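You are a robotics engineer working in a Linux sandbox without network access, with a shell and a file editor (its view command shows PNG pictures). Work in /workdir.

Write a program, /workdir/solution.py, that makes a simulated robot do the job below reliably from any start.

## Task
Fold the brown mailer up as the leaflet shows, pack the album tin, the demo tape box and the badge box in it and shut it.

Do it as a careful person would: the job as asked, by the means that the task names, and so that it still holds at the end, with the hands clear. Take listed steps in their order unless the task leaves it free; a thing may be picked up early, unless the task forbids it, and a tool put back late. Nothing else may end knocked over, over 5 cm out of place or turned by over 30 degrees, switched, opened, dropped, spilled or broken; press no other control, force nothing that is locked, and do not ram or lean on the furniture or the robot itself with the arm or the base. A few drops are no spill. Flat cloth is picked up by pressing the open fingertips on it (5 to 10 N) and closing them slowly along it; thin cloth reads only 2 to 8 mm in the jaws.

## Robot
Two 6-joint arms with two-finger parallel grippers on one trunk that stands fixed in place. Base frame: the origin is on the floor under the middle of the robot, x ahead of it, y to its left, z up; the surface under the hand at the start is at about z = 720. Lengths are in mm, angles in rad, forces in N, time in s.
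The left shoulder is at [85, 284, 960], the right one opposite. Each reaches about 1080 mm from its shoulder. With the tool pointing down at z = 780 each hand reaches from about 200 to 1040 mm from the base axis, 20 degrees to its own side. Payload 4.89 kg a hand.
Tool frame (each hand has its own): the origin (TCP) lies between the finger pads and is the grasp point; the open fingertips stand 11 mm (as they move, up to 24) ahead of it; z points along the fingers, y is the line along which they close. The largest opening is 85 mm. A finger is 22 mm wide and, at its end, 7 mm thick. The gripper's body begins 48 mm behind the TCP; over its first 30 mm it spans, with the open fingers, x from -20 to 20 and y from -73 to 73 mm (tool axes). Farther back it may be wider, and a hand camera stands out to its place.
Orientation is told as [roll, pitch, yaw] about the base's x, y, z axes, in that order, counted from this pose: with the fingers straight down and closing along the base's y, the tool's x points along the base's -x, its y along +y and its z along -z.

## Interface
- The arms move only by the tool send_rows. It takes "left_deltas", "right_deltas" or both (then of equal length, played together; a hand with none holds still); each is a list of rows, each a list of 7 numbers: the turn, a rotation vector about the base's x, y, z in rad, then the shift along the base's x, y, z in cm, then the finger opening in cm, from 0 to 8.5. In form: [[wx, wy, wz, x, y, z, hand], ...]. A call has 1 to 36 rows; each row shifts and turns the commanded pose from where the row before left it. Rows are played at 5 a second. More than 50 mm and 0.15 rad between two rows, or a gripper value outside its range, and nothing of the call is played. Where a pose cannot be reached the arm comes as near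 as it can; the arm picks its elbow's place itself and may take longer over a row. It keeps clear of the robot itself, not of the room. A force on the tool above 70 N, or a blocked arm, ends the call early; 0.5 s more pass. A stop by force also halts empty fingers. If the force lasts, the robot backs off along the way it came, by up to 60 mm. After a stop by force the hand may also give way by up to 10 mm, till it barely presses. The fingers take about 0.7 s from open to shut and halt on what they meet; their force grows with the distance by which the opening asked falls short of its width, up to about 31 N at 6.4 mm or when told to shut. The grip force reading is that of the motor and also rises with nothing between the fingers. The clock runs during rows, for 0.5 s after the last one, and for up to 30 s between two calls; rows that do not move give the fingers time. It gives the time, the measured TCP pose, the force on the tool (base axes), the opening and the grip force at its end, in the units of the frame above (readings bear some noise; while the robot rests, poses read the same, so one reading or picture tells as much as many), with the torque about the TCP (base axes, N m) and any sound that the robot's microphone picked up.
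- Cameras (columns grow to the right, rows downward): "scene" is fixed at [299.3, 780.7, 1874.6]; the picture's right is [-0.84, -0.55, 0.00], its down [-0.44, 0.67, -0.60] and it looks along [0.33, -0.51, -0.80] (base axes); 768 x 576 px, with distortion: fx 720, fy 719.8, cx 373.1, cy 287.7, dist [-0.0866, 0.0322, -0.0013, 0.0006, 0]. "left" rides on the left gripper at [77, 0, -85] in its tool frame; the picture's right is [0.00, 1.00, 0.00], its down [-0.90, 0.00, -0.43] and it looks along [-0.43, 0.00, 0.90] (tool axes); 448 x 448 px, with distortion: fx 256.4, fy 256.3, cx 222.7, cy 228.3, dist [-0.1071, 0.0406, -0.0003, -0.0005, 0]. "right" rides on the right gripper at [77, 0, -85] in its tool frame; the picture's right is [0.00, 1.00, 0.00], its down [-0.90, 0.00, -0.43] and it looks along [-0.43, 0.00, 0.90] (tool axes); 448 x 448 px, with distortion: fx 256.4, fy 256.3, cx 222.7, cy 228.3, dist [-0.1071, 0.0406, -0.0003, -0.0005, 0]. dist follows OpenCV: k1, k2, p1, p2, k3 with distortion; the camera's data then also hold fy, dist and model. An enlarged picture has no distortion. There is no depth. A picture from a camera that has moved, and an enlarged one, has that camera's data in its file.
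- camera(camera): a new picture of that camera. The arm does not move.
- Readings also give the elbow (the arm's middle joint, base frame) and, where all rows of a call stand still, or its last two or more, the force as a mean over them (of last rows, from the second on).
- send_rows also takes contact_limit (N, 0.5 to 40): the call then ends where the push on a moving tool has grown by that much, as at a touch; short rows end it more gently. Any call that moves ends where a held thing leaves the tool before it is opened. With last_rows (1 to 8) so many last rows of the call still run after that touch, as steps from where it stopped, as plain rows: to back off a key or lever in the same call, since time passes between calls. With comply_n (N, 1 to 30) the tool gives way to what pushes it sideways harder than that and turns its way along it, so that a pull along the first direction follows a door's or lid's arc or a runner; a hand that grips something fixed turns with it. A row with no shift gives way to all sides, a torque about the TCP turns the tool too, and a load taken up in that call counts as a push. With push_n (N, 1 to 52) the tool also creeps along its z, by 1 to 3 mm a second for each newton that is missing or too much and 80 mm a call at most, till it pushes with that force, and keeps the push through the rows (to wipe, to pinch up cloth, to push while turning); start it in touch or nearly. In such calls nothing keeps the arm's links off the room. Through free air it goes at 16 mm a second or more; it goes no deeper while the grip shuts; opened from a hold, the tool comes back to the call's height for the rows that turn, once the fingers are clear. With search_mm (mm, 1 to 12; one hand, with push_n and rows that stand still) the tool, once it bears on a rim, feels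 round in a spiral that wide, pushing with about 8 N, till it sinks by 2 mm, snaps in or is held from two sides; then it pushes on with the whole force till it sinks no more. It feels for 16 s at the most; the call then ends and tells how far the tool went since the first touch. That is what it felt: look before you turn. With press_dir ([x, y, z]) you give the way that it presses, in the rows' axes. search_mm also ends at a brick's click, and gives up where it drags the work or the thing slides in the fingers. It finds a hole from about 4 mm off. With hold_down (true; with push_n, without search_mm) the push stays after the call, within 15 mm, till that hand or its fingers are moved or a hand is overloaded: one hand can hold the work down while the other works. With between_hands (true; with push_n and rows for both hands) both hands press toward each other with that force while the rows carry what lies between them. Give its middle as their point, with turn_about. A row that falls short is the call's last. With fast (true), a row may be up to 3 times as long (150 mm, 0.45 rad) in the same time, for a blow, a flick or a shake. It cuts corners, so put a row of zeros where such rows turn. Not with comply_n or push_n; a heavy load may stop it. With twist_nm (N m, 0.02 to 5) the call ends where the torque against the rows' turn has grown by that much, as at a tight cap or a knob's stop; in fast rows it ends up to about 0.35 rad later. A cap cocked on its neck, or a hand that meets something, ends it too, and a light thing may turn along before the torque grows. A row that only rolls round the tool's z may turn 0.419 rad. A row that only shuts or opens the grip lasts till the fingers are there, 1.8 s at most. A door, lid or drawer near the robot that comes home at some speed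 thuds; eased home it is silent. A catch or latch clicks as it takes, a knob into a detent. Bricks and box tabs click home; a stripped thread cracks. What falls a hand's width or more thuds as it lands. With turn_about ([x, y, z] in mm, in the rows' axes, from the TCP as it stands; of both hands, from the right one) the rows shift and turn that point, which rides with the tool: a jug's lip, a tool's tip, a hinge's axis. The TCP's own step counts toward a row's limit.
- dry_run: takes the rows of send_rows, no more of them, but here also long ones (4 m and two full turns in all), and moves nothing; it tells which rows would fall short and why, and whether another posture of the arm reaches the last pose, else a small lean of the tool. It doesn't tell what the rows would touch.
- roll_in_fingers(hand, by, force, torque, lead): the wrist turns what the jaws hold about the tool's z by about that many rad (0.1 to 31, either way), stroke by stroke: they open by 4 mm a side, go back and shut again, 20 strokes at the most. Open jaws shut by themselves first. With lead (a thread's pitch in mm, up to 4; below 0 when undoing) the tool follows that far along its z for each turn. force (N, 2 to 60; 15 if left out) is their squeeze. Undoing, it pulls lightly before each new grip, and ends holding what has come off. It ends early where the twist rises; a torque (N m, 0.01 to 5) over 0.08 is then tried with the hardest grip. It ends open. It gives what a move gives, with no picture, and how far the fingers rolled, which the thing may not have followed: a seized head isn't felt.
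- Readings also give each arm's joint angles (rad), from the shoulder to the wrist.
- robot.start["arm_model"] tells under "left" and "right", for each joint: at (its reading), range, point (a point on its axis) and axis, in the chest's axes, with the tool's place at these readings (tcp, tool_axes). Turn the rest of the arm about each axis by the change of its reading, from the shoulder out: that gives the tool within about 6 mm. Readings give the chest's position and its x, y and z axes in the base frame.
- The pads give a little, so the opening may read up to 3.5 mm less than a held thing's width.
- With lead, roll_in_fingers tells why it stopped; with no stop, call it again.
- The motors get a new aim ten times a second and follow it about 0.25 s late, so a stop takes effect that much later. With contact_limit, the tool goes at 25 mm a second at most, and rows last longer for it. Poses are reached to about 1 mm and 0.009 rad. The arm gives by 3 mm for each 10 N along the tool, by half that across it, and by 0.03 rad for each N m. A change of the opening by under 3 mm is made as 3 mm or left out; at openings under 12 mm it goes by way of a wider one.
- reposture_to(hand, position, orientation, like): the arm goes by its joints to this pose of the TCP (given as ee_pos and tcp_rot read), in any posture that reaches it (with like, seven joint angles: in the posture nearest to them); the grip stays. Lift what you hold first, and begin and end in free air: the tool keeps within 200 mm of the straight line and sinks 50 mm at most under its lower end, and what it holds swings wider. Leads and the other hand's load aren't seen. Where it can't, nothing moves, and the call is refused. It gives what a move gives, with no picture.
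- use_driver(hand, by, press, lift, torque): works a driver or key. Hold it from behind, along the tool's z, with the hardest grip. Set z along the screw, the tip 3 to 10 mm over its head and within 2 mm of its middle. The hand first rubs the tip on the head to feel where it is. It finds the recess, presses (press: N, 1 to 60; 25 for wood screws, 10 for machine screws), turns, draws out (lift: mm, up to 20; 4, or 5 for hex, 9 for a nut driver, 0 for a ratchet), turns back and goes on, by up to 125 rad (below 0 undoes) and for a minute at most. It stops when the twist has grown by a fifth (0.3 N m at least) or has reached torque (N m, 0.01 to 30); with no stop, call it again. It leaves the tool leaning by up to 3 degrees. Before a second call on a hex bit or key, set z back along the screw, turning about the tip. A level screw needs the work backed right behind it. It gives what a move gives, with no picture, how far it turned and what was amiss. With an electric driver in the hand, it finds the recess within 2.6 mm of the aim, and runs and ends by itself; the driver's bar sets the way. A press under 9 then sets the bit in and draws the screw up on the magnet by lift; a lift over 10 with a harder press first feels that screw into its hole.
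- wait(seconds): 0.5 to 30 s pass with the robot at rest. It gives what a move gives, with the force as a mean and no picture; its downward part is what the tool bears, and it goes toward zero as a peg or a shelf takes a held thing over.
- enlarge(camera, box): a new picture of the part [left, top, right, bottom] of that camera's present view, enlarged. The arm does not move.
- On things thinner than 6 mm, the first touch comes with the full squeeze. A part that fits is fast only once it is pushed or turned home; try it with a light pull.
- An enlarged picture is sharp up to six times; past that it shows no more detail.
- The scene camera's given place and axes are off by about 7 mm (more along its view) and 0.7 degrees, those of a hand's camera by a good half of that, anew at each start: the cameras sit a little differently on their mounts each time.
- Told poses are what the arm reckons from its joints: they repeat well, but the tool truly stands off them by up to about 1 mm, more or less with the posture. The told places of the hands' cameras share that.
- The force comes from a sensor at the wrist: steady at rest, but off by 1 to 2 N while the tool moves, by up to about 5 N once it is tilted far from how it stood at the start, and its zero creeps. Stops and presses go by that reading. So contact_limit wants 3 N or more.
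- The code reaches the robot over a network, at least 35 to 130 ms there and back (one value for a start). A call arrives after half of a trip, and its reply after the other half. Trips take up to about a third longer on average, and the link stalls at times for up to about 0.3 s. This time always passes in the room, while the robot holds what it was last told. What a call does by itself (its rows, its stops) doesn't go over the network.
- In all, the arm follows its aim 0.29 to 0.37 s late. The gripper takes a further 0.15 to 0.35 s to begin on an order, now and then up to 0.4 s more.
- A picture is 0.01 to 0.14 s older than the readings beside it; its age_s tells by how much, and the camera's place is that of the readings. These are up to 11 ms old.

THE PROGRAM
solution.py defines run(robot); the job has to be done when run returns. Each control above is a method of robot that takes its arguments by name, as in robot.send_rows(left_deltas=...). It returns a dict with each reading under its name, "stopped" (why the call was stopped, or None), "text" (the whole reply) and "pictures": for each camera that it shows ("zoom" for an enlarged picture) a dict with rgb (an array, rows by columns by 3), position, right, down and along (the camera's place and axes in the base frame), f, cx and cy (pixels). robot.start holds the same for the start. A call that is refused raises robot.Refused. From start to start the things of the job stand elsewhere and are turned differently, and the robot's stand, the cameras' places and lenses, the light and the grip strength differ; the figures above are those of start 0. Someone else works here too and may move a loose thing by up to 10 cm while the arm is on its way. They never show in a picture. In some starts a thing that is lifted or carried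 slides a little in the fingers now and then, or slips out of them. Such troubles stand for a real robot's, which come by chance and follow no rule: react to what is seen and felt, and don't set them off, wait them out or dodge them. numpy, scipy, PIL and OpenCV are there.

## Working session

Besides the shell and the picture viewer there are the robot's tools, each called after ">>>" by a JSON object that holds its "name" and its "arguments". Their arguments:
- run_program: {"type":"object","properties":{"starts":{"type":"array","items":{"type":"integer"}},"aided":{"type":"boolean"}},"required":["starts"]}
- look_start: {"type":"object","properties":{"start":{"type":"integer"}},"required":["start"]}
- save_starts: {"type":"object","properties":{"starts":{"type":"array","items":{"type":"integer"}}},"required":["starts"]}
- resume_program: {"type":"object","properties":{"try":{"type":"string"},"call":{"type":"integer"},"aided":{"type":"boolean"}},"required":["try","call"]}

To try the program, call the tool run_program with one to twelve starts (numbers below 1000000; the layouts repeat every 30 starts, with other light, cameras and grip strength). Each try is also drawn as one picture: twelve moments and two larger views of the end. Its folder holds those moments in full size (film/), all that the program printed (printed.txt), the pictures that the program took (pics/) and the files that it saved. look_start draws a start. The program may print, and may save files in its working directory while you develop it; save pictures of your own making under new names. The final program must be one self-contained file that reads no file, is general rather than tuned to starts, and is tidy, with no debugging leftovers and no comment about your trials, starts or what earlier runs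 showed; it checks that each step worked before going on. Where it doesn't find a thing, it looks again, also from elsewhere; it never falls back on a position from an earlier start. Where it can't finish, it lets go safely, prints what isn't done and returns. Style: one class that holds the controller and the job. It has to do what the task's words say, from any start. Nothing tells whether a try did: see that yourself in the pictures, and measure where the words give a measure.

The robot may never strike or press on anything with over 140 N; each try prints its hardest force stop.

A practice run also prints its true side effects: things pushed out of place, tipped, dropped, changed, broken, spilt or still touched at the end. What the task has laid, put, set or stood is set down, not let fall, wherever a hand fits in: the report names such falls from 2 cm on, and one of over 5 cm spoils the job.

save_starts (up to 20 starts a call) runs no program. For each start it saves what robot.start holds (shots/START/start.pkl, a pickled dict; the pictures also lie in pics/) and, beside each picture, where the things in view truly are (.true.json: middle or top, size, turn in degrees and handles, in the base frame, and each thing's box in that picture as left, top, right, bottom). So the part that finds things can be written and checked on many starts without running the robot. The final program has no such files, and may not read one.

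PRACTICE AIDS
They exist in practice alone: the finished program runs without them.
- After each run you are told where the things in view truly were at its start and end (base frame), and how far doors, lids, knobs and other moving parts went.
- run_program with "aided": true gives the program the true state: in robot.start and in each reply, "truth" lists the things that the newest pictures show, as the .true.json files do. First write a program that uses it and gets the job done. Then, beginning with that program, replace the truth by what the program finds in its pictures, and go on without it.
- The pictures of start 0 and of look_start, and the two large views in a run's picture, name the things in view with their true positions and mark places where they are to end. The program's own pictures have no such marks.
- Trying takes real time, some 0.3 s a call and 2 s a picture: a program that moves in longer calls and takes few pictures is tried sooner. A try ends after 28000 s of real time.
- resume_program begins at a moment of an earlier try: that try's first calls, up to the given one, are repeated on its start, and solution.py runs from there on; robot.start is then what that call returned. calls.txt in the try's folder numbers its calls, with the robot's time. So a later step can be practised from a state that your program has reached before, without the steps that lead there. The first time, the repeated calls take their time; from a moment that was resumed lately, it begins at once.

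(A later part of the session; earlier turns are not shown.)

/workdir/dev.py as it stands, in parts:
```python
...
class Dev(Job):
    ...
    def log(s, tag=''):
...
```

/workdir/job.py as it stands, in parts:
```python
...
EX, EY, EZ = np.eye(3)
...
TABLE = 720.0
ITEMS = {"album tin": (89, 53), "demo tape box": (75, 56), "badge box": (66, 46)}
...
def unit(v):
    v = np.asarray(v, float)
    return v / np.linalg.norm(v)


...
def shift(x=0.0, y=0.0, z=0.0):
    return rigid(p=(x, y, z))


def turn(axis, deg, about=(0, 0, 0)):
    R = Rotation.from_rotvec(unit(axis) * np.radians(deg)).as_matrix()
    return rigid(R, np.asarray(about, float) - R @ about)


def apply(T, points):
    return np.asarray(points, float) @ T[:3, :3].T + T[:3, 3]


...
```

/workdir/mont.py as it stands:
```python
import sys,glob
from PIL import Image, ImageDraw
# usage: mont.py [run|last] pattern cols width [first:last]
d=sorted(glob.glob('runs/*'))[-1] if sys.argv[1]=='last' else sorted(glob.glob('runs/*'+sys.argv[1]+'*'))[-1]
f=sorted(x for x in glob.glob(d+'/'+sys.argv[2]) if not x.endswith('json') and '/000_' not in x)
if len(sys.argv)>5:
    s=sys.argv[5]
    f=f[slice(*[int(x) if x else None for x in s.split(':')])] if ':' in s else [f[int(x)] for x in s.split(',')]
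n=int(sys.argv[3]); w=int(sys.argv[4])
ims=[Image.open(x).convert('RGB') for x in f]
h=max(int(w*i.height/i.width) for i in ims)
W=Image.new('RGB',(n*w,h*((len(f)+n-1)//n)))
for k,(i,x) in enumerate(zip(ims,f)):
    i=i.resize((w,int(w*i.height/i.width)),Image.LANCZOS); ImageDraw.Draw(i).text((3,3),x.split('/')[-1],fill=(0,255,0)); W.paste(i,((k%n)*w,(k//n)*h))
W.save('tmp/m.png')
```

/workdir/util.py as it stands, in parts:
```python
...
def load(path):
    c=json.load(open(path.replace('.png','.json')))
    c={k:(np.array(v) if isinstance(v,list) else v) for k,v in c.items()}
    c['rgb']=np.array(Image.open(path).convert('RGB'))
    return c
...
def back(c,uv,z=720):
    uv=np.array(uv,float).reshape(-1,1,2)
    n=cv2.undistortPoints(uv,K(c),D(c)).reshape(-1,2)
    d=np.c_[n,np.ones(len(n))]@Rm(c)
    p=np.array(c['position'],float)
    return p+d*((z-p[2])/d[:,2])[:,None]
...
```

View /workdir/tmp/m.png

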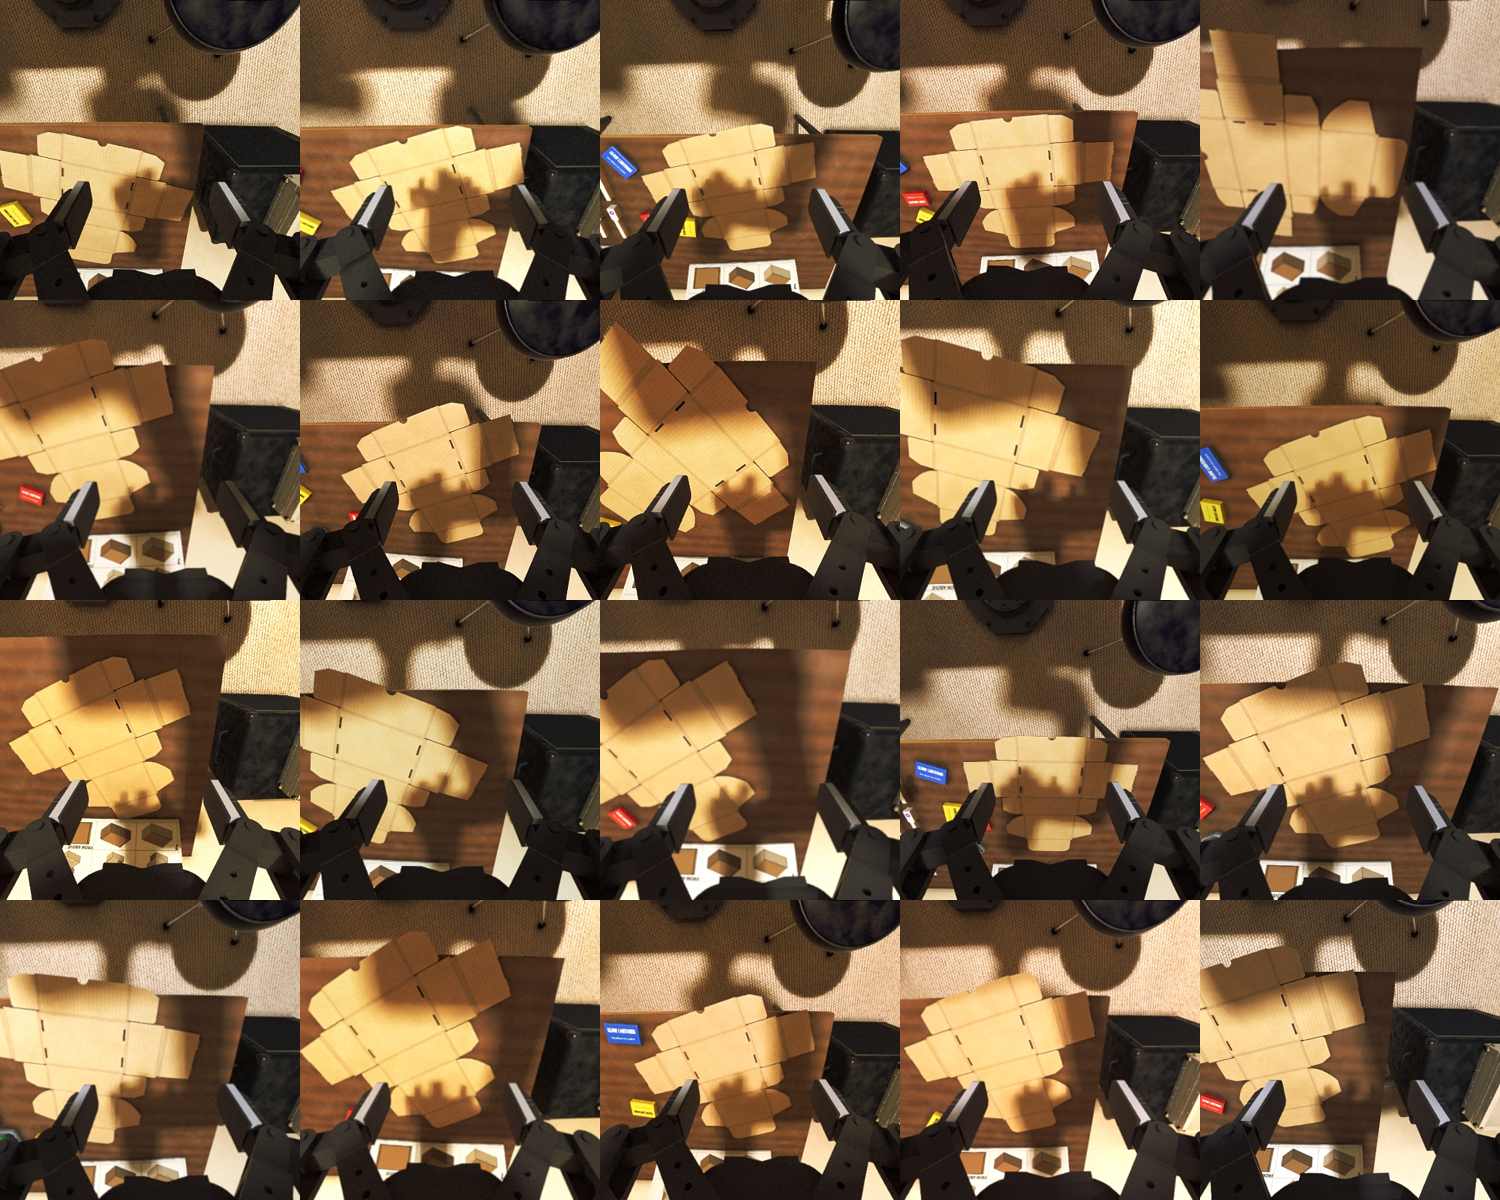

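```bash
cd /workdir && cat lay.py; python3 - <<'EOF'
import json,glob
for n in range(20):
    T={}
    for f in glob.glob(f'/workdir/shots/{n}/pics/*.true.json'):
        t=json.load(open(f)); t=t if isinstance(t,list) else t.get('things',t)
        for k in t: T[k['name']]=k
    o=[]
    for k,v in T.items():
        if k.startswith('brown mailer ') : continue
        c=v.get('centre') or v.get('top')
        o.append(f"{k[:7]}({c[0]:.0f},{c[1]:.0f},{v.get('yaw',0):.0f})")
    print(n,' '.join(sorted(o)))
print(T['brown mailer'])
EOF
```

```text
from util import *
from geo import panels, rot
import glob
ims=[]
for s in range(20):
    c=load(f'shots/{s}/pics/000_scene.png')
    im=ortho(c,[0,0,720],[0,-1,0],[1,0,0],(-650,400),(480,1130),res=3.0)
    t=json.load(open(f'shots/{s}/pics/000_scene.true.json'))
    L=t if isinstance(t,list) else t.get('things',t)
    px=lambda P:np.c_[(-P[:,1]+650)/3,(1130-P[:,0])/3].astype(np.int32)
    for x in L:
        if x['name']=='brown mailer':
            M=rot([0,0,1],x['yaw'])
            for n,(T,poly) in panels({}).items():
                P=np.c_[np.array(poly),np.zeros(len(poly))]@M.T+x['centre']; cv2.polylines(im,[px(P)],True,(0,255,0))
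        elif 'size' in x and 'centre' in x:
            M=rot([0,0,1],x['yaw']); a,b=x['size'][0]/2,x['size'][1]/2
            P=np.array([[a,b,0],[a,-b,0],[-a,-b,0],[-a,b,0]])@M.T+x['centre']; cv2.polylines(im,[px(P)],True,(255,0,255))
    cv2.line(im,(int(650/3),0),(int(650/3),10),(255,255,255))
    cv2.putText(im,str(s),(4,16),0,.6,(255,0,0),2)
    ims.append(im)
Image.fromarray(np.vstack([np.hstack(ims[i:i+4]) for i in range(0,20,4)])).save('tmp/m.png')
0 album t(639,-85,43) badge b(939,-36,-79) black-d(673,-370,-92) brown m(718,236,-103) demo ta(808,-11,-162) purple-(848,-305,-88) red-dot(678,-305,-87)
1 album t(628,-320,76) badge b(653,-194,57) black-d(673,-470,-92) brown m(702,146,-74) demo ta(833,-222,51) purple-(848,-405,-88) red-dot(678,-405,-87) sharp k(643,-550,-87) yellow-(848,-470,-93)
2 album t(668,-172,34) badge b(886,-139,17) black-d(723,-320,-92) brown m(718,122,-77) demo ta(915,-23,175) red-dot(728,-255,-87) sharp k(693,-400,-87)
3 album t(687,-98,117) badge b(793,-59,-85) black-d(673,-320,-92) brown m(693,250,-86) demo ta(878,-47,-122) purple-(848,-255,-88) red-dot(678,-255,-87) sharp k(643,-400,-87)
4 album t(691,-99,98) badge b(718,-232,-16) black-d(673,-370,-92) brown m(765,160,-5) demo ta(591,-99,79) purple-(848,-305,-88) red-dot(678,-305,-87) sharp k(643,-450,-87) yellow-(848,-370,-93)
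5 album t(661,-116,-106) badge b(881,108,65) black-d(673,-270,-92) brown m(655,257,-76) demo ta(912,-58,14) red-dot(678,-205,-87)
6 album t(710,-147,95) badge b(918,10,178) black-d(723,-320,-92) brown m(713,245,-69) demo ta(806,-167,41) red-dot(728,-255,-87)
7 album t(654,-95,14) badge b(862,-130,20) black-d(673,-370,-92) brown m(710,274,-140) demo ta(962,-28,-23) red-dot(678,-305,-87)
8 album t(749,-30,-119) badge b(797,-165,-12) black-d(723,-320,-92) brown m(710,242,-106) demo ta(858,-44,-73) red-dot(728,-255,-87) sharp k(693,-400,-87)
9 album t(683,-76,-163) badge b(620,-199,-103) black-d(673,-370,-92) brown m(730,238,-70) demo ta(841,-129,-11) red-dot(678,-305,-87)
10 album t(595,-204,-19) badge b(796,-238,-170) black-d(623,-370,-92) brown m(708,174,-68) demo ta(703,-158,-100) purple-(798,-305,-88) red-dot(628,-305,-87) sharp k(593,-500,-92) yellow-(798,-370,-93)
11 album t(677,-106,36) badge b(779,-105,111) black-d(723,-270,-92) brown m(720,276,-112) demo ta(970,-9,39) red-dot(728,-205,-87) sharp k(693,-350,-87)
12 album t(608,-70,91) badge b(950,49,26) black-d(673,-270,-92) brown m(737,179,-60) demo ta(728,-101,-46) red-dot(678,-205,-87) sharp k(643,-400,-92)
13 album t(687,-126,71) badge b(880,-11,-176) black-d(723,-320,-92) brown m(719,216,-92) demo ta(845,-101,-6) red-dot(728,-255,-87) sharp k(693,-400,-87)
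14 album t(767,-156,-115) badge b(900,-136,129) brown m(727,172,-71) demo ta(934,30,-111) red-dot(728,-255,-87)
15 album t(899,-115,175) badge b(777,-70,-174) brown m(698,200,-98) demo ta(1016,41,-158) red-dot(728,-255,-87)
16 album t(614,-204,155) badge b(961,-6,151) black-d(673,-370,-92) brown m(683,150,-63) demo ta(796,-197,-67) red-dot(678,-305,-87) sharp k(643,-450,-87)
17 album t(647,5,86) badge b(654,-141,158) black-d(723,-320,-92) brown m(718,253,-72) demo ta(901,-11,-98) red-dot(728,-255,-87)
18 album t(778,-88,127) badge b(662,-81,-93) black-d(723,-320,-92) brown m(707,262,-74) demo ta(991,32,142) red-dot(728,-255,-87)
19 album t(702,-83,-109) badge b(937,50,64) black-d(723,-320,-92) brown m(706,230,-76) demo ta(840,-161,126) red-dot(728,-255,-87)
{'name': 'brown mailer', 'centre': [706.0, 230.0, 721.0], 'size': [186.0, 123.0, 3.0], 'yaw': -76.0, 'tilt': 0, 'foot_top_z': [720.0, 723.0], 'box': [8, 126, 152, 234]}
```

```bash
cd /workdir && python3 lay.py
```

```text
(no output)
```

View /workdir/tmp/m.png

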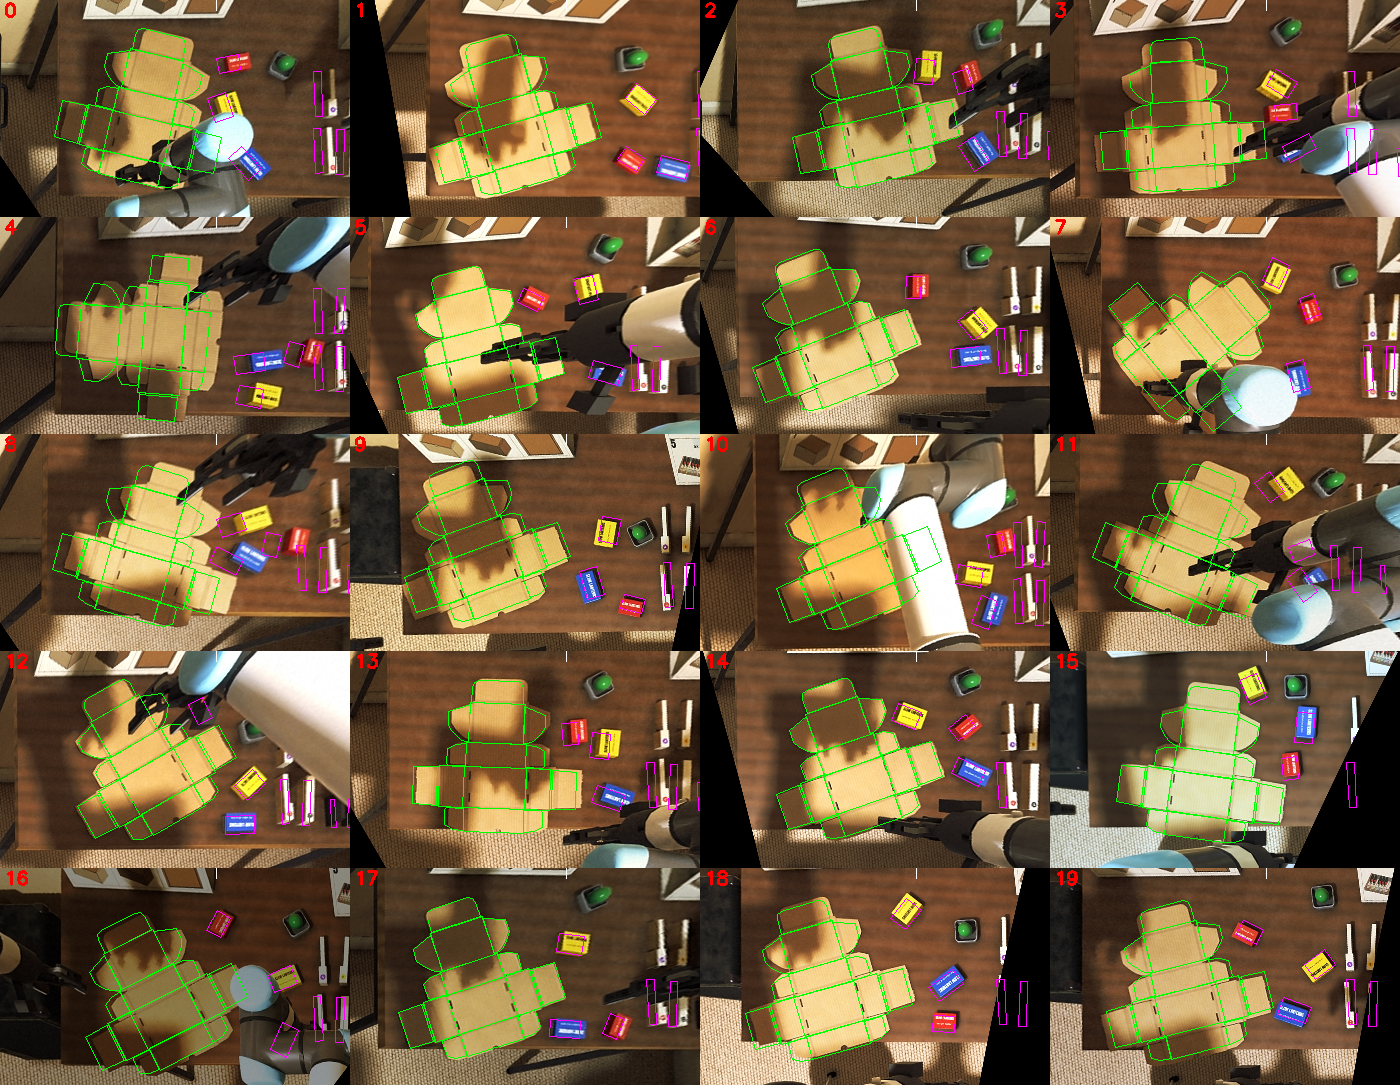

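```bash
cd /workdir && cat > vis.py <<'EOF'
import numpy as np, cv2
from scipy.optimize import least_squares
from job import *

HALF_OUTLINE = [(10, -132.7), (90, -132.7), (122, -127.8), (147, -114.3), (147, -68.3), (147, -62), (166.4, -62), (172.7, -58), (245, -55.5),
                (245, 55.5), (172.7, 58), (166.4, 62), (147, 62), (147, 68.3), (147, 114.3), (122, 127.8), (90, 130.3), (92, 136.6), (103, 140.1), (113, 146.6), (123, 155.6),
                (135, 168.6), (145.8, 185.6), (145.8, 223.6), (82.2, 247.6), (77, 254), (77, 300), (71, 315), (56, 321), (0, 321)]

def edges(line, height, spacing=4.0):
    """Points along a line that has the card on its left, with the directions toward the card."""
    found = []
    for a, b in zip(line, line[1:]):
        a, b = np.array([*a, height]), np.array([*b, height])
        count = int(np.linalg.norm(b - a) / spacing)
        found += [(a + (b - a) * (k + 0.5) / count, np.cross(EZ, unit(b - a))) for k in range(count)]
    return np.array(found)

def mirrored(half):
    return np.vstack([half, half * (-1, 1, 1)])

BLANK = mirrored(edges(HALF_OUTLINE, 3))
FINGERS = np.array([(0, 330), (70, 325), (95, 275), (125, 262), (145, 275), (140, 340), (125, 392), (323, 392), (308, 340), (303, 275), (323, 262), (353, 275), (378, 325), (448, 330), (448, 448), (0, 448)])

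def project(view, points):
    """Pixels at which the points show."""
    q = (points - view["position"]) @ np.array([view["right"], view["down"], view["along"]]).T
    xy = q[..., :2] / np.maximum(q[..., 2:], 1)
    r2 = np.minimum((xy ** 2).sum(-1, keepdims=True), 2)
    k1, k2 = view.get("dist", (0, 0))[:2]
    return xy * (1 + k1 * r2 + k2 * r2 ** 2) * view["f"] + (view["cx"], view["cy"])

def sample(image, view, points):
    """The image's values at a grid of points, NaN where they do not show."""
    return cv2.remap(image, project(view, points).astype(np.float32), None, cv2.INTER_LINEAR, borderValue=(np.nan,) * 4)

def masked(view):
    return cv2.fillPoly(view["rgb"].astype(np.float32), [FINGERS], (np.nan,) * 3)

def lightness(view):
    return np.log(masked(view)[..., 1] + 8)

def grid(frame, half, step, height):
    x, y = np.meshgrid(*[np.arange(-half, half + 1) * step] * 2)
    return apply(frame, np.dstack([x, y, np.full(x.shape, height)]))

def search(view, model, guess, spread, turns, step=3):
    """The pose within `spread` and `turns` of the guess at which most of the model lies on edges of the picture."""
    size = int(np.linalg.norm(model[:, 0, :2], axis=1).max() / step) + 2
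    span = int(spread / step)
    top = sample(lightness(view), view, grid(guess, size + span, step, model[0, 0, 2]))
    slope = np.nan_to_num(np.dstack(np.gradient(top)[::-1]))
    slope = cv2.GaussianBlur(slope / (np.linalg.norm(slope, axis=2, keepdims=True) + 0.15), None, 1.2)
    best = (-1,)
    for angle in np.arange(-turns, turns + 1, 3):
        points, normals = apply(turn(EZ, angle), model[:, 0]), apply(turn(EZ, angle), model[:, 1])
        pattern = np.zeros((2 * size + 1, 2 * size + 1, 2), np.float32)
        column, row = np.round(points[:, :2] / step + size).astype(int).T
        pattern[row, column] = normals[:, :2]
        _, score, _, at = cv2.minMaxLoc(cv2.matchTemplate(slope, pattern, cv2.TM_CCORR))
        if score > best[0]:
            best = (score, guess @ shift(*((np.array(at) - span) * step)) @ turn(EZ, angle))
    return best[1]

def trace(view, model, pose, width):
    """The model's points whose edge shows within `width`, the edges' pixels, and how many points are in view."""
    points, normals = apply(pose, model[:, 0]), model[:, 1] @ pose[:3, :3].T
    offsets = np.arange(-width - 2, width + 2.1, 0.25)
    profile = sample(lightness(view), view, points[:, None] + offsets[:, None] * normals[:, None])
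    seen = np.isfinite(profile).all(1)
    value = np.exp(np.nan_to_num(profile))
    rise = cv2.GaussianBlur(value[:, 8:] - value[:, :-8], (9, 1), 0)
    peak = rise.argmax(1)
    rows = np.arange(len(model))
    good = seen & (peak > 3) & (peak < rise.shape[1] - 4) & (rise[rows, peak] > 0.15 * value[rows, peak])
    return good, seen, offsets[peak + 4]

def fit(view, model, pose):
    for width in (9, 5, 3, 3):
        good, seen, off = trace(view, model, pose, width)
        p, n = model[good, 0], model[good, 1]
        A = np.c_[n[:, :2], np.cross(p, n)[:, 2] * np.pi / 180]
        x = least_squares(lambda x: A @ x - off[good], np.zeros(3), loss="cauchy", f_scale=width / 5).x
        pose = pose @ shift(*x[:2]) @ turn(EZ, x[2])
    return pose, good, seen, off
EOF
cat > t4.py <<'EOF'
from vis import *
from util import load, Image
import json,time
acc=[];P={}
for n in range(20):
    v=load(f'shots/{n}/pics/000_left.png')
    t=[k for k in (lambda t:t if isinstance(t,list) else t['things'])(json.load(open(f'shots/{n}/pics/000_scene.true.json'))) if k['name']=='brown mailer'][0]
    t0=time.time()
    T=search(v,BLANK,shift(720,200,720),250,180); t1=time.time()
    T,good,seen,off=fit(v,BLANK,T)
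    print(n,np.round(T[:2,3]-t['centre'][:2],1),round(np.degrees(np.arctan2(T[1,0],T[0,0]))-t['yaw'],1),good.sum(),seen.sum(),len(BLANK),np.round(np.median(np.abs(off[good])),2),f'{t1-t0:.1f}',np.round(v['position']))
    x,y=np.meshgrid(np.arange(-260,260,.4),np.arange(335,-145,-.4))
    L=sample(lightness(v),v,apply(T,np.dstack([x,y,x*0+3])))
    if v['position'][2]<1090: acc.append(L)
M=np.exp(np.nanmean(acc,0)); M=np.nan_to_num(M/np.nanmax(M)*255).astype(np.uint8); M=np.dstack([M]*3)
for p in BLANK[:,0]: cv2.circle(M,(int(round((p[0]+260)/.4)),int(round((335-p[1])/.4))),1,(255,0,0),-1)
Image.fromarray(M).save('tmp/m.png')
EOF
python3 t4.py 2>&1 | grep -v Warn
```

```text
0 [-4.4 -4.6] -0.9 310 320 448 0.75 6.9 [ 444.  368. 1072.]
1 [0.1 1.2] 0.3 319 362 448 0.5 6.7 [ 443.  210. 1067.]
2 [ 7.7 -0.8] -0.8 228 392 448 0.75 7.1 [ 453.  182. 1130.]
3 [-3.1 -7.6] 0.7 316 376 448 0.75 6.5 [ 465.  326. 1102.]
4 [-0.1  1.7] 0.1 237 342 448 0.5 6.4 [ 588.  360. 1056.]
5 [-0.3  8.6] 0.7 258 325 448 0.75 6.3 [ 563.  462. 1106.]
6 [-0.2  3.1] -0.2 308 406 448 0.75 6.3 [ 488.  313. 1120.]
7 [-8.1 -0.3] 0.2 228 301 448 0.5 5.5 [ 563.  372. 1040.]
8 [-0.3  2. ] -0.2 222 305 448 0.5 6.3 [ 616.  390. 1047.]
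9 [-1.6  2.9] 0.2 217 354 448 0.5 6.5 [ 485.  268. 1075.]
10 [-2.5 -1.8] -0.5 327 400 448 0.5 6.1 [ 575.  317. 1138.]
11 [-2.7 -3.8] 0.5 269 313 448 0.75 5.8 [ 565.  433. 1060.]
12 [-0.6  5. ] -0.4 251 296 448 0.5 6.2 [ 587.  409. 1064.]
13 [-0.  -2.7] 0.9 227 382 448 0.75 5.4 [ 441.  213. 1122.]
14 [ 1.5 -3.8] -0.5 289 395 448 1.0 4.9 [ 583.  250. 1051.]
15 [1.8 4.9] 0.5 263 346 448 1.0 5.7 [ 557.  349. 1062.]
16 [ 0.9 -2. ] 0.1 209 394 448 0.5 5.7 [ 583.  267. 1069.]
17 [0.5 2.8] -0.0 312 411 448 0.75 5.2 [ 514.  333. 1124.]
18 [ 1.7 -2. ] 0.1 230 391 448 0.5 4.7 [ 548.  398. 1122.]
19 [-2.1 -2.5] -0.7 217 310 448 0.75 5.9 [ 598.  443. 1094.]
```

View /workdir/tmp/m.png

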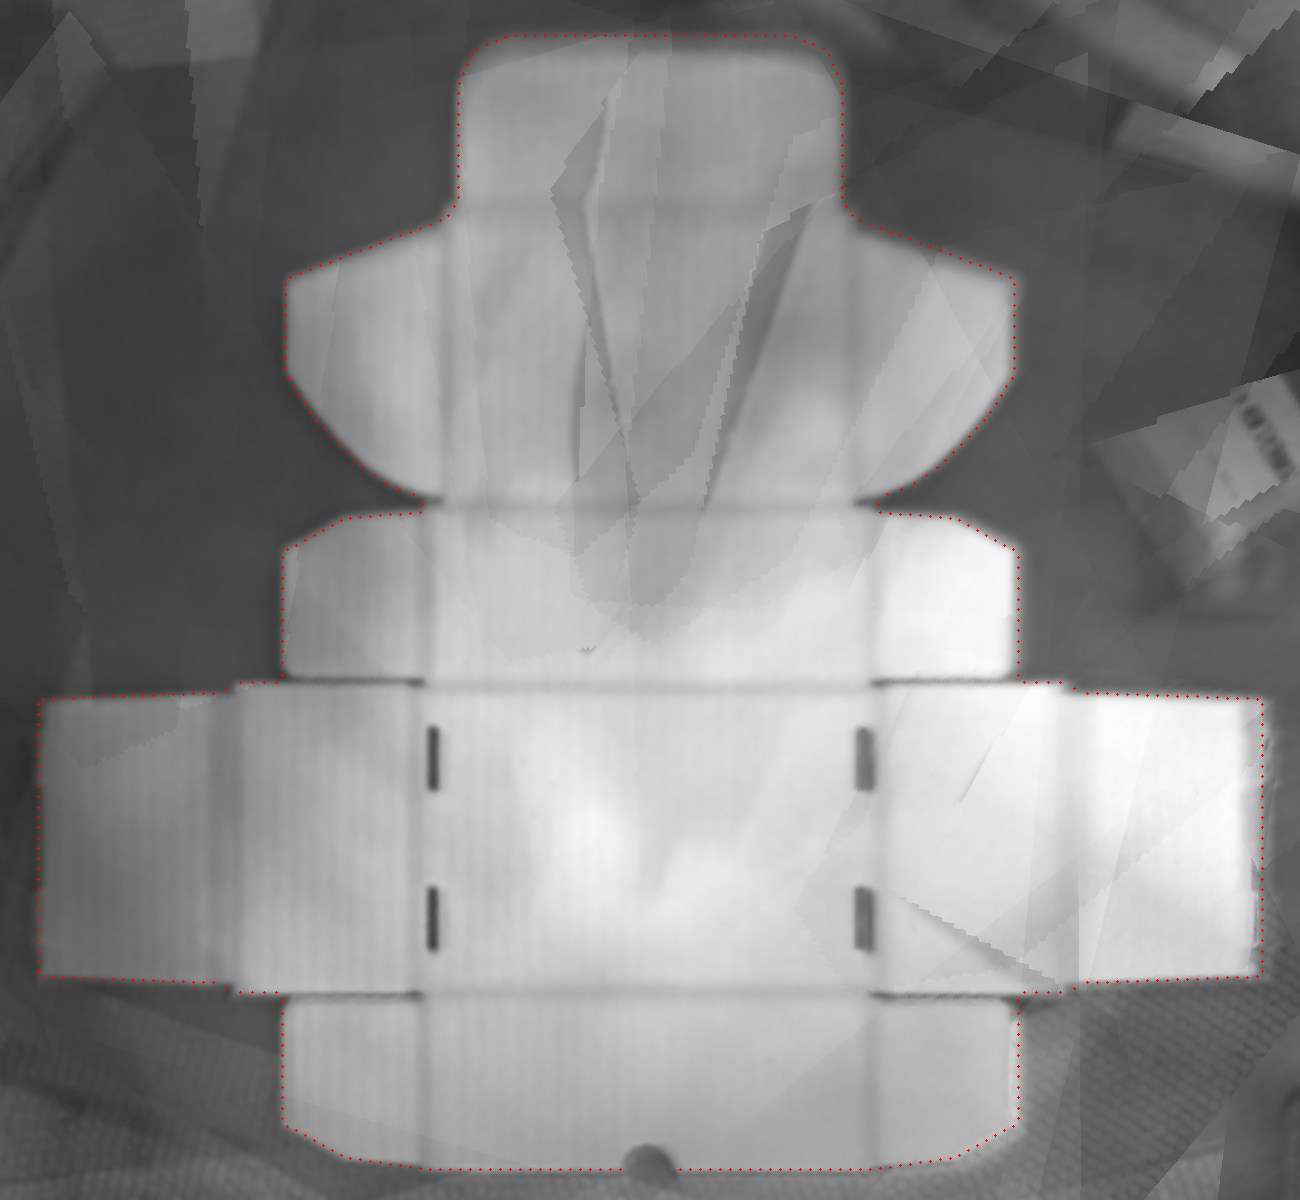

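```bash
cd /workdir
cat > t5.py <<'EOF'
from vis import *
from util import load, Image
import json,glob
S={}
for n in range(20):
  T={}
  for f in glob.glob(f'shots/{n}/pics/*.true.json'):
    for k in (lambda t:t if isinstance(t,list) else t['things'])(json.load(open(f))): T[k['name']]=k
  for cam in('left','right'):
    v=load(f'shots/{n}/pics/000_{cam}.png'); im=masked(v)
    def add(name,P):
        c=sample(im,v,P).reshape(-1,3); c=c[np.isfinite(c).all(1)]
        if len(c)>.8*P.shape[0]*P.shape[1]: S.setdefault(name,[]).append(c+8)
    for name,(a,b) in ITEMS.items():
        t=T[name]; x,y=np.meshgrid(np.linspace(-a/2+9,a/2-9,20),np.linspace(-b/2+9,b/2-9,20))
        add(name,apply(shift(*t['centre'][:2],736)@turn(EZ,t['yaw']),np.dstack([x,y,x*0])))
    t=T['brown mailer']; M=shift(*t['centre'][:2],723)@turn(EZ,t['yaw'])
    for cx,cy in((0,0),(0,-90),(190,0),(-190,0),(0,190),(0,100)):
        x,y=np.meshgrid(np.linspace(-30,30,12)+cx,np.linspace(-25,25,12)+cy); add('card',apply(M,np.dstack([x,y,x*0])))
    x,y=np.meshgrid(np.linspace(185,200,8),np.linspace(-110,-85,8)); add('table',apply(M,np.dstack([x,-y,x*0])))
for k,L in S.items():
    m=np.array([[np.median(np.log(c[:,0]/c[:,1])),np.median(np.log(c[:,1]/c[:,2])),np.median(c[:,1])] for c in L])
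    print(k,len(L),'R/G',np.percentile(m[:,0],[0,10,50,90,100]).round(2),'G/B',np.percentile(m[:,1],[0,10,50,90,100]).round(2),'G',np.percentile(m[:,2],[0,50,100]))
ims=[Image.open(f'/workdir/shots/{n}/pics/000_right.png').resize((280,280)) for n in range(20)]
M=Image.new('RGB',(1400,1120))
for i,im in enumerate(ims): M.paste(im,(i%5*280,i//5*280))
M.save('/workdir/tmp/m.png')
EOF
python3 t5.py
```

```text
card 133 R/G [0.06 0.12 0.18 0.45 0.51] G/B [0.24 0.35 0.49 0.6  0.66] G [ 69.390625   193.65429688 247.609375  ]
table 16 R/G [0.36 0.37 0.45 0.5  0.83] G/B [0.23 0.4  0.47 0.51 0.52] G [ 50.90429688  82.6628418  104.58544922]
album tin 24 R/G [-0.52 -0.4  -0.32 -0.21 -0.16] G/B [-0.71 -0.63 -0.54 -0.42 -0.31] G [ 96.69921875 128.50195312 160.17822266]
badge box 19 R/G [0.69 0.74 0.88 1.05 1.13] G/B [0.2  0.22 0.27 0.37 0.42] G [ 69.34765625  93.25390625 129.35107422]
demo tape box 16 R/G [0.02 0.03 0.06 0.08 0.08] G/B [0.69 0.98 1.24 1.37 1.42] G [172.18945312 241.87548828 256.93945312]
```

View /workdir/tmp/m.png

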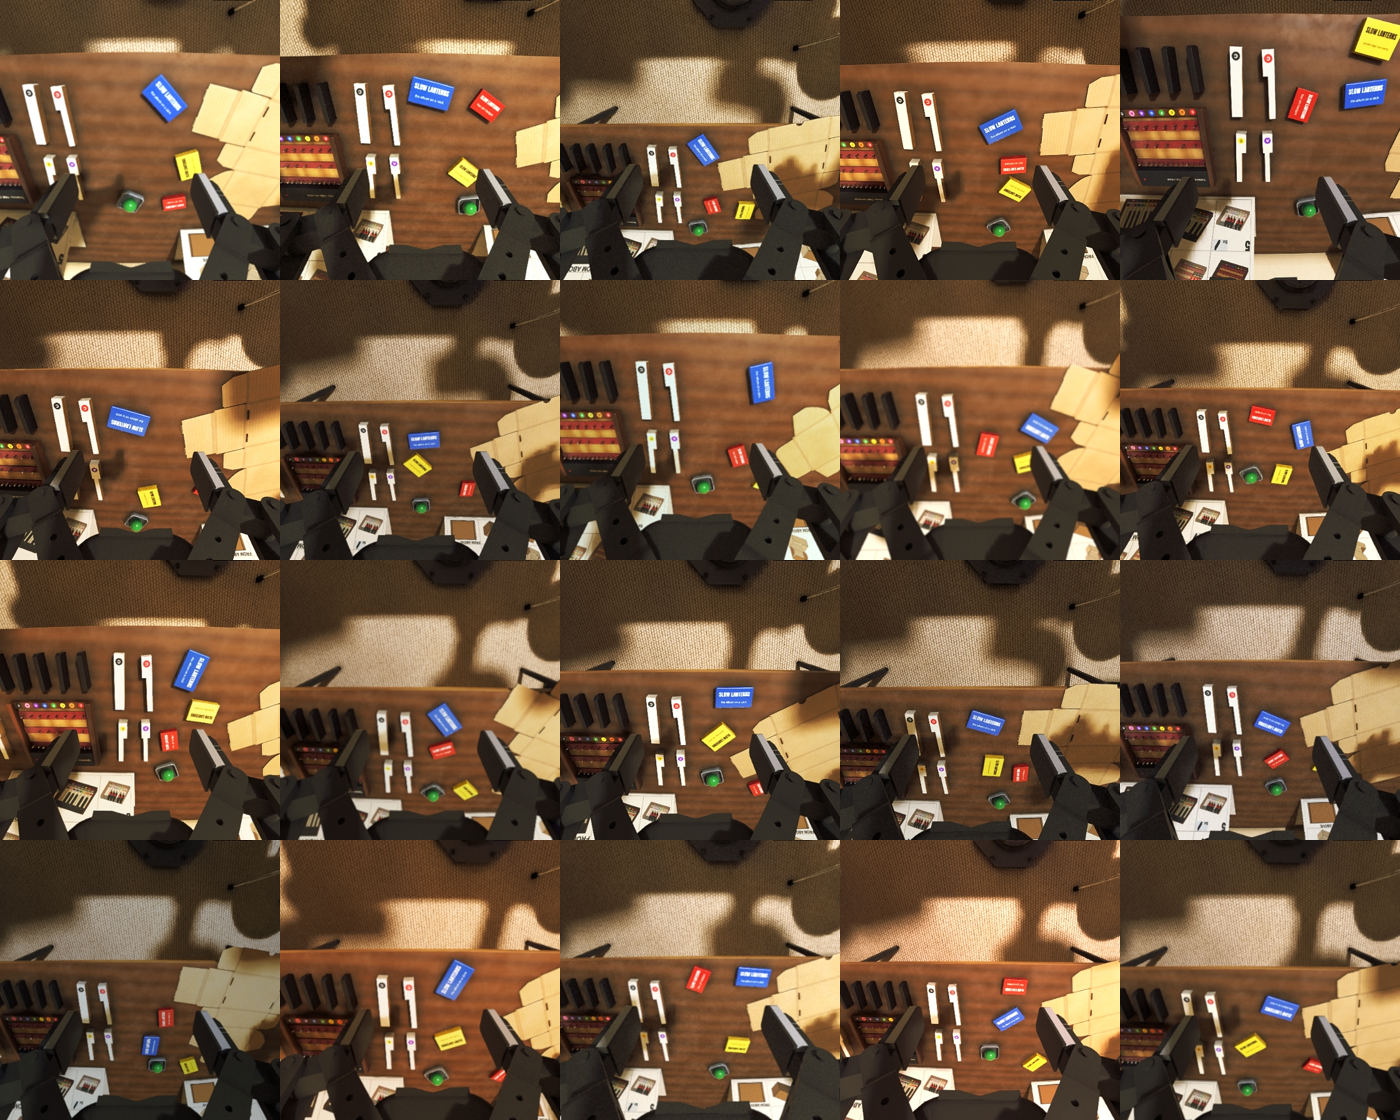

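```bash
cd /workdir && cat >> vis.py <<'EOF'

TINTS = {"album tin": (-0.4, -0.55), "demo tape box": (0.1, 1.3), "badge box": (1.05, 0.25), "ball": (-0.6, 0.5),
         "white": (0, 0), "lit card": (0.12, 0.5), "shaded card": (0.55, 0.65), "table": (0.45, 0.4)}

def blobs(view, name, height):
    """The smallest rectangles around the patches of that colour, on the level of `height`: pose, sides, filled part."""
    colour = np.log(cv2.GaussianBlur(masked(view), (3, 3), 0) + 8)
    tint = np.nan_to_num(-np.diff(colour))
    nearest = np.linalg.norm(tint[:, :, None] - list(TINTS.values()), axis=3).argmin(2)
    patch = cv2.morphologyEx((nearest == list(TINTS).index(name)).astype(np.uint8), cv2.MORPH_CLOSE, np.ones((3, 3)))
    lens = np.array([[view["f"], 0, view["cx"]], [0, view["f"], view["cy"]], [0, 0, 1]])
    for contour in cv2.findContours(patch, cv2.RETR_EXTERNAL, cv2.CHAIN_APPROX_NONE)[0]:
        if cv2.contourArea(contour) > 40:
            rays = np.c_[cv2.undistortPoints(contour.astype(float), lens, np.array(view["dist"]))[:, 0], np.ones(len(contour))] @ np.array([view["right"], view["down"], view["along"]])
            points = np.float32(view["position"] + rays * (TABLE + height - view["position"][2]) / rays[:, 2:])[:, :2].copy()
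            middle, sides, angle = cv2.minAreaRect(points)
            pose = shift(*middle, TABLE) @ turn(EZ, angle + 90 * (sides[0] < sides[1]))
            yield pose, np.sort(sides)[::-1], cv2.contourArea(cv2.convexHull(points)) / max(1, np.prod(sides))
EOF
cat > t5.py <<'EOF'
from vis import *
from util import load, Image
import json,glob
for n in range(20):
  T={}
  for f in glob.glob(f'shots/{n}/pics/*.true.json'):
    for k in (lambda t:t if isinstance(t,list) else t['things'])(json.load(open(f))): T[k['name']]=k
  o=f'{n}'
  for cam in('right',):
    v=load(f'shots/{n}/pics/000_{cam}.png')
    for name,size in ITEMS.items():
        for P,sides,fill in blobs(v,name,8):
            s=apply(np.linalg.inv(P),v['position']); ext=16*np.abs(s[:2])/(s[2]-8)
            e=sides-size-ext*0.7; d=P[:2,3]-T[name]['centre'][:2]
            if np.abs(e).max()<22: o+=f" | {name[:3]} e{e.round().astype(int)} f{fill:.2f} "+(f"d{d.round().astype(int)} a{(np.degrees(np.arctan2(P[1,0],P[0,0]))-T[name]['yaw']+90)%180-90:.0f}" if np.abs(d).max()<40 else 'FALSE')
    o+=' ball'+str([(P[:2,3].round().tolist(),s.round().tolist()) for P,s,f in blobs(v,'ball',35)])
  print(o)
EOF
python3 t5.py
```

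```text
0 | alb e[0 3] f0.97 d[ 1 -5] a-0 | dem e[8 1] f0.83 d[ 3 -7] a-2 | bad e[5 7] f0.94 d[ 1 -5] a-0 ball[([921.0, -170.0], [51.0, 40.0])]
1 | alb e[0 0] f0.98 d[3 2] a0 | dem e[-2  6] f0.78 d[0 0] a-0 | bad e[0 3] f0.97 d[3 2] a1 ball[([940.0, -205.0], [57.0, 23.0])]
2 | alb e[-4  0] f0.98 d[-4 -3] a0 | dem e[8 4] f0.85 d[-7 -3] a3 | bad e[4 3] f0.95 d[-7 -4] a-0 ball[([977.0, -190.0], [58.0, 38.0])]
3 | alb e[ 1 -4] f0.98 d[-4  0] a-0 | dem e[2 6] f0.94 d[-7  0] a0 | bad e[0 3] f0.96 d[-6 -1] a-1 ball[([1013.0, -86.0], [60.0, 37.0])]
4 | alb e[-1  2] f0.98 d[-1  8] a1 | dem e[5 0] f0.95 d[-5  6] a0 | bad e[5 3] f0.97 d[1 1] a1 ball[([1016.0, -186.0], [58.0, 26.0]), ([725.0, -536.0], [11.0, 11.0])]
5 | alb e[ 0 -4] f0.98 d[ 2 -1] a-1 | dem e[10  5] f0.94 d[ 0 -5] a-1 ball[([990.0, -102.0], [35.0, 26.0])]
6 | alb e[ 2 -4] f0.96 d[ 2 -1] a0 | dem e[4 7] f0.95 d[3 1] a0 | bad e[7 0] f0.80 d[-1  0] a3 ball[([985.0, -155.0], [58.0, 39.0])]
7 | alb e[-3 -3] f0.97 d[-1 -6] a-0 | bad e[2 4] f0.96 d[-7 -8] a0 ball[([947.0, -234.0], [49.0, 37.0])]
8 | alb e[-8 -2] f0.97 d[-5 -5] a1 | dem e[-13 -13] f0.91 d[ -3 -23] a87 | bad e[3 2] f0.95 d[-6 -2] a0 ball[([990.0, -45.0], [58.0, 37.0])]
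9 | alb e[-5  0] f0.97 d[-2 -6] a-1 | dem e[9 5] f0.94 d[-4 -6] a1 | bad e[3 3] f0.96 d[-3 -6] a-0 ball[([821.0, -238.0], [49.0, 37.0])]
10 | alb e[-1 -4] f0.98 d[ 1 -5] a0 | dem e[ 15 -17] f0.59 d[-21 -18] a38 | bad e[4 4] f0.96 d[-1 -6] a-0 ball[([906.0, -242.0], [52.0, 37.0])]
11 | alb e[-5  0] f0.97 d[2 4] a-0 | dem e[8 8] f0.92 d[1 2] a-0 | bad e[4 4] f0.95 d[-1  2] a-1 ball[([952.0, -123.0], [61.0, 37.0])]
12 | alb e[-1 -4] f0.96 d[ 5 -6] a-1 | dem e[5 3] f0.95 d[ 6 -5] a0 ball[([874.0, -117.0], [57.0, 36.0])]
13 | alb e[ 0 -3] f0.97 d[ 7 -5] a-0 | dem e[12  6] f0.95 d[ 8 -4] a0 | bad e[8 4] f0.93 d[ 6 -4] a0 ball[([993.0, -76.0], [38.0, 36.0])]
14 | alb e[1 0] f0.97 d[10 -4] a-0 | bad e[6 5] f0.94 d[12 -4] a1 ball[([1033.0, -136.0], [63.0, 39.0])]
15 | alb e[-5  2] f0.96 d[ 2 -3] a-0 | dem e[13  1] f0.93 d[ 0 -8] a-2 | bad e[4 2] f0.95 d[-2 -4] a-0 ball[([982.0, -91.0], [57.0, 43.0])]
16 | alb e[-3 -4] f0.97 d[1 6] a-1 | dem e[ 3 -6] f0.91 d[-7  2] a-0 ball[([933.0, -223.0], [59.0, 35.0])]
17 | alb e[ 1 -1] f0.97 d[-7  5] a-0 | dem e[ 6 13] f0.93 d[-3  7] a-0 | bad e[5 4] f0.97 d[-7  1] a-0 ball[([1014.0, -61.0], [65.0, 39.0])]
18 | alb e[-2 -7] f0.97 d[0 2] a-0 | dem e[-1 -9] f0.72 d[ 15 -18] a58 | bad e[3 4] f0.96 d[-3  2] a-1 ball[([910.0, -142.0], [51.0, 37.0])]
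19 | alb e[ 0 -3] f0.98 d[ 6 -3] a-0 | dem e[7 6] f0.95 d[ 8 -6] a0 | bad e[13 -4] f0.66 d[ 13 -20] a-44 ball[]
```

```bash
cd /workdir && python3 mont.py 036 'pics/*t.png' 4 380 0,3,4,5,6,7,8
```

```text
(no output)
```

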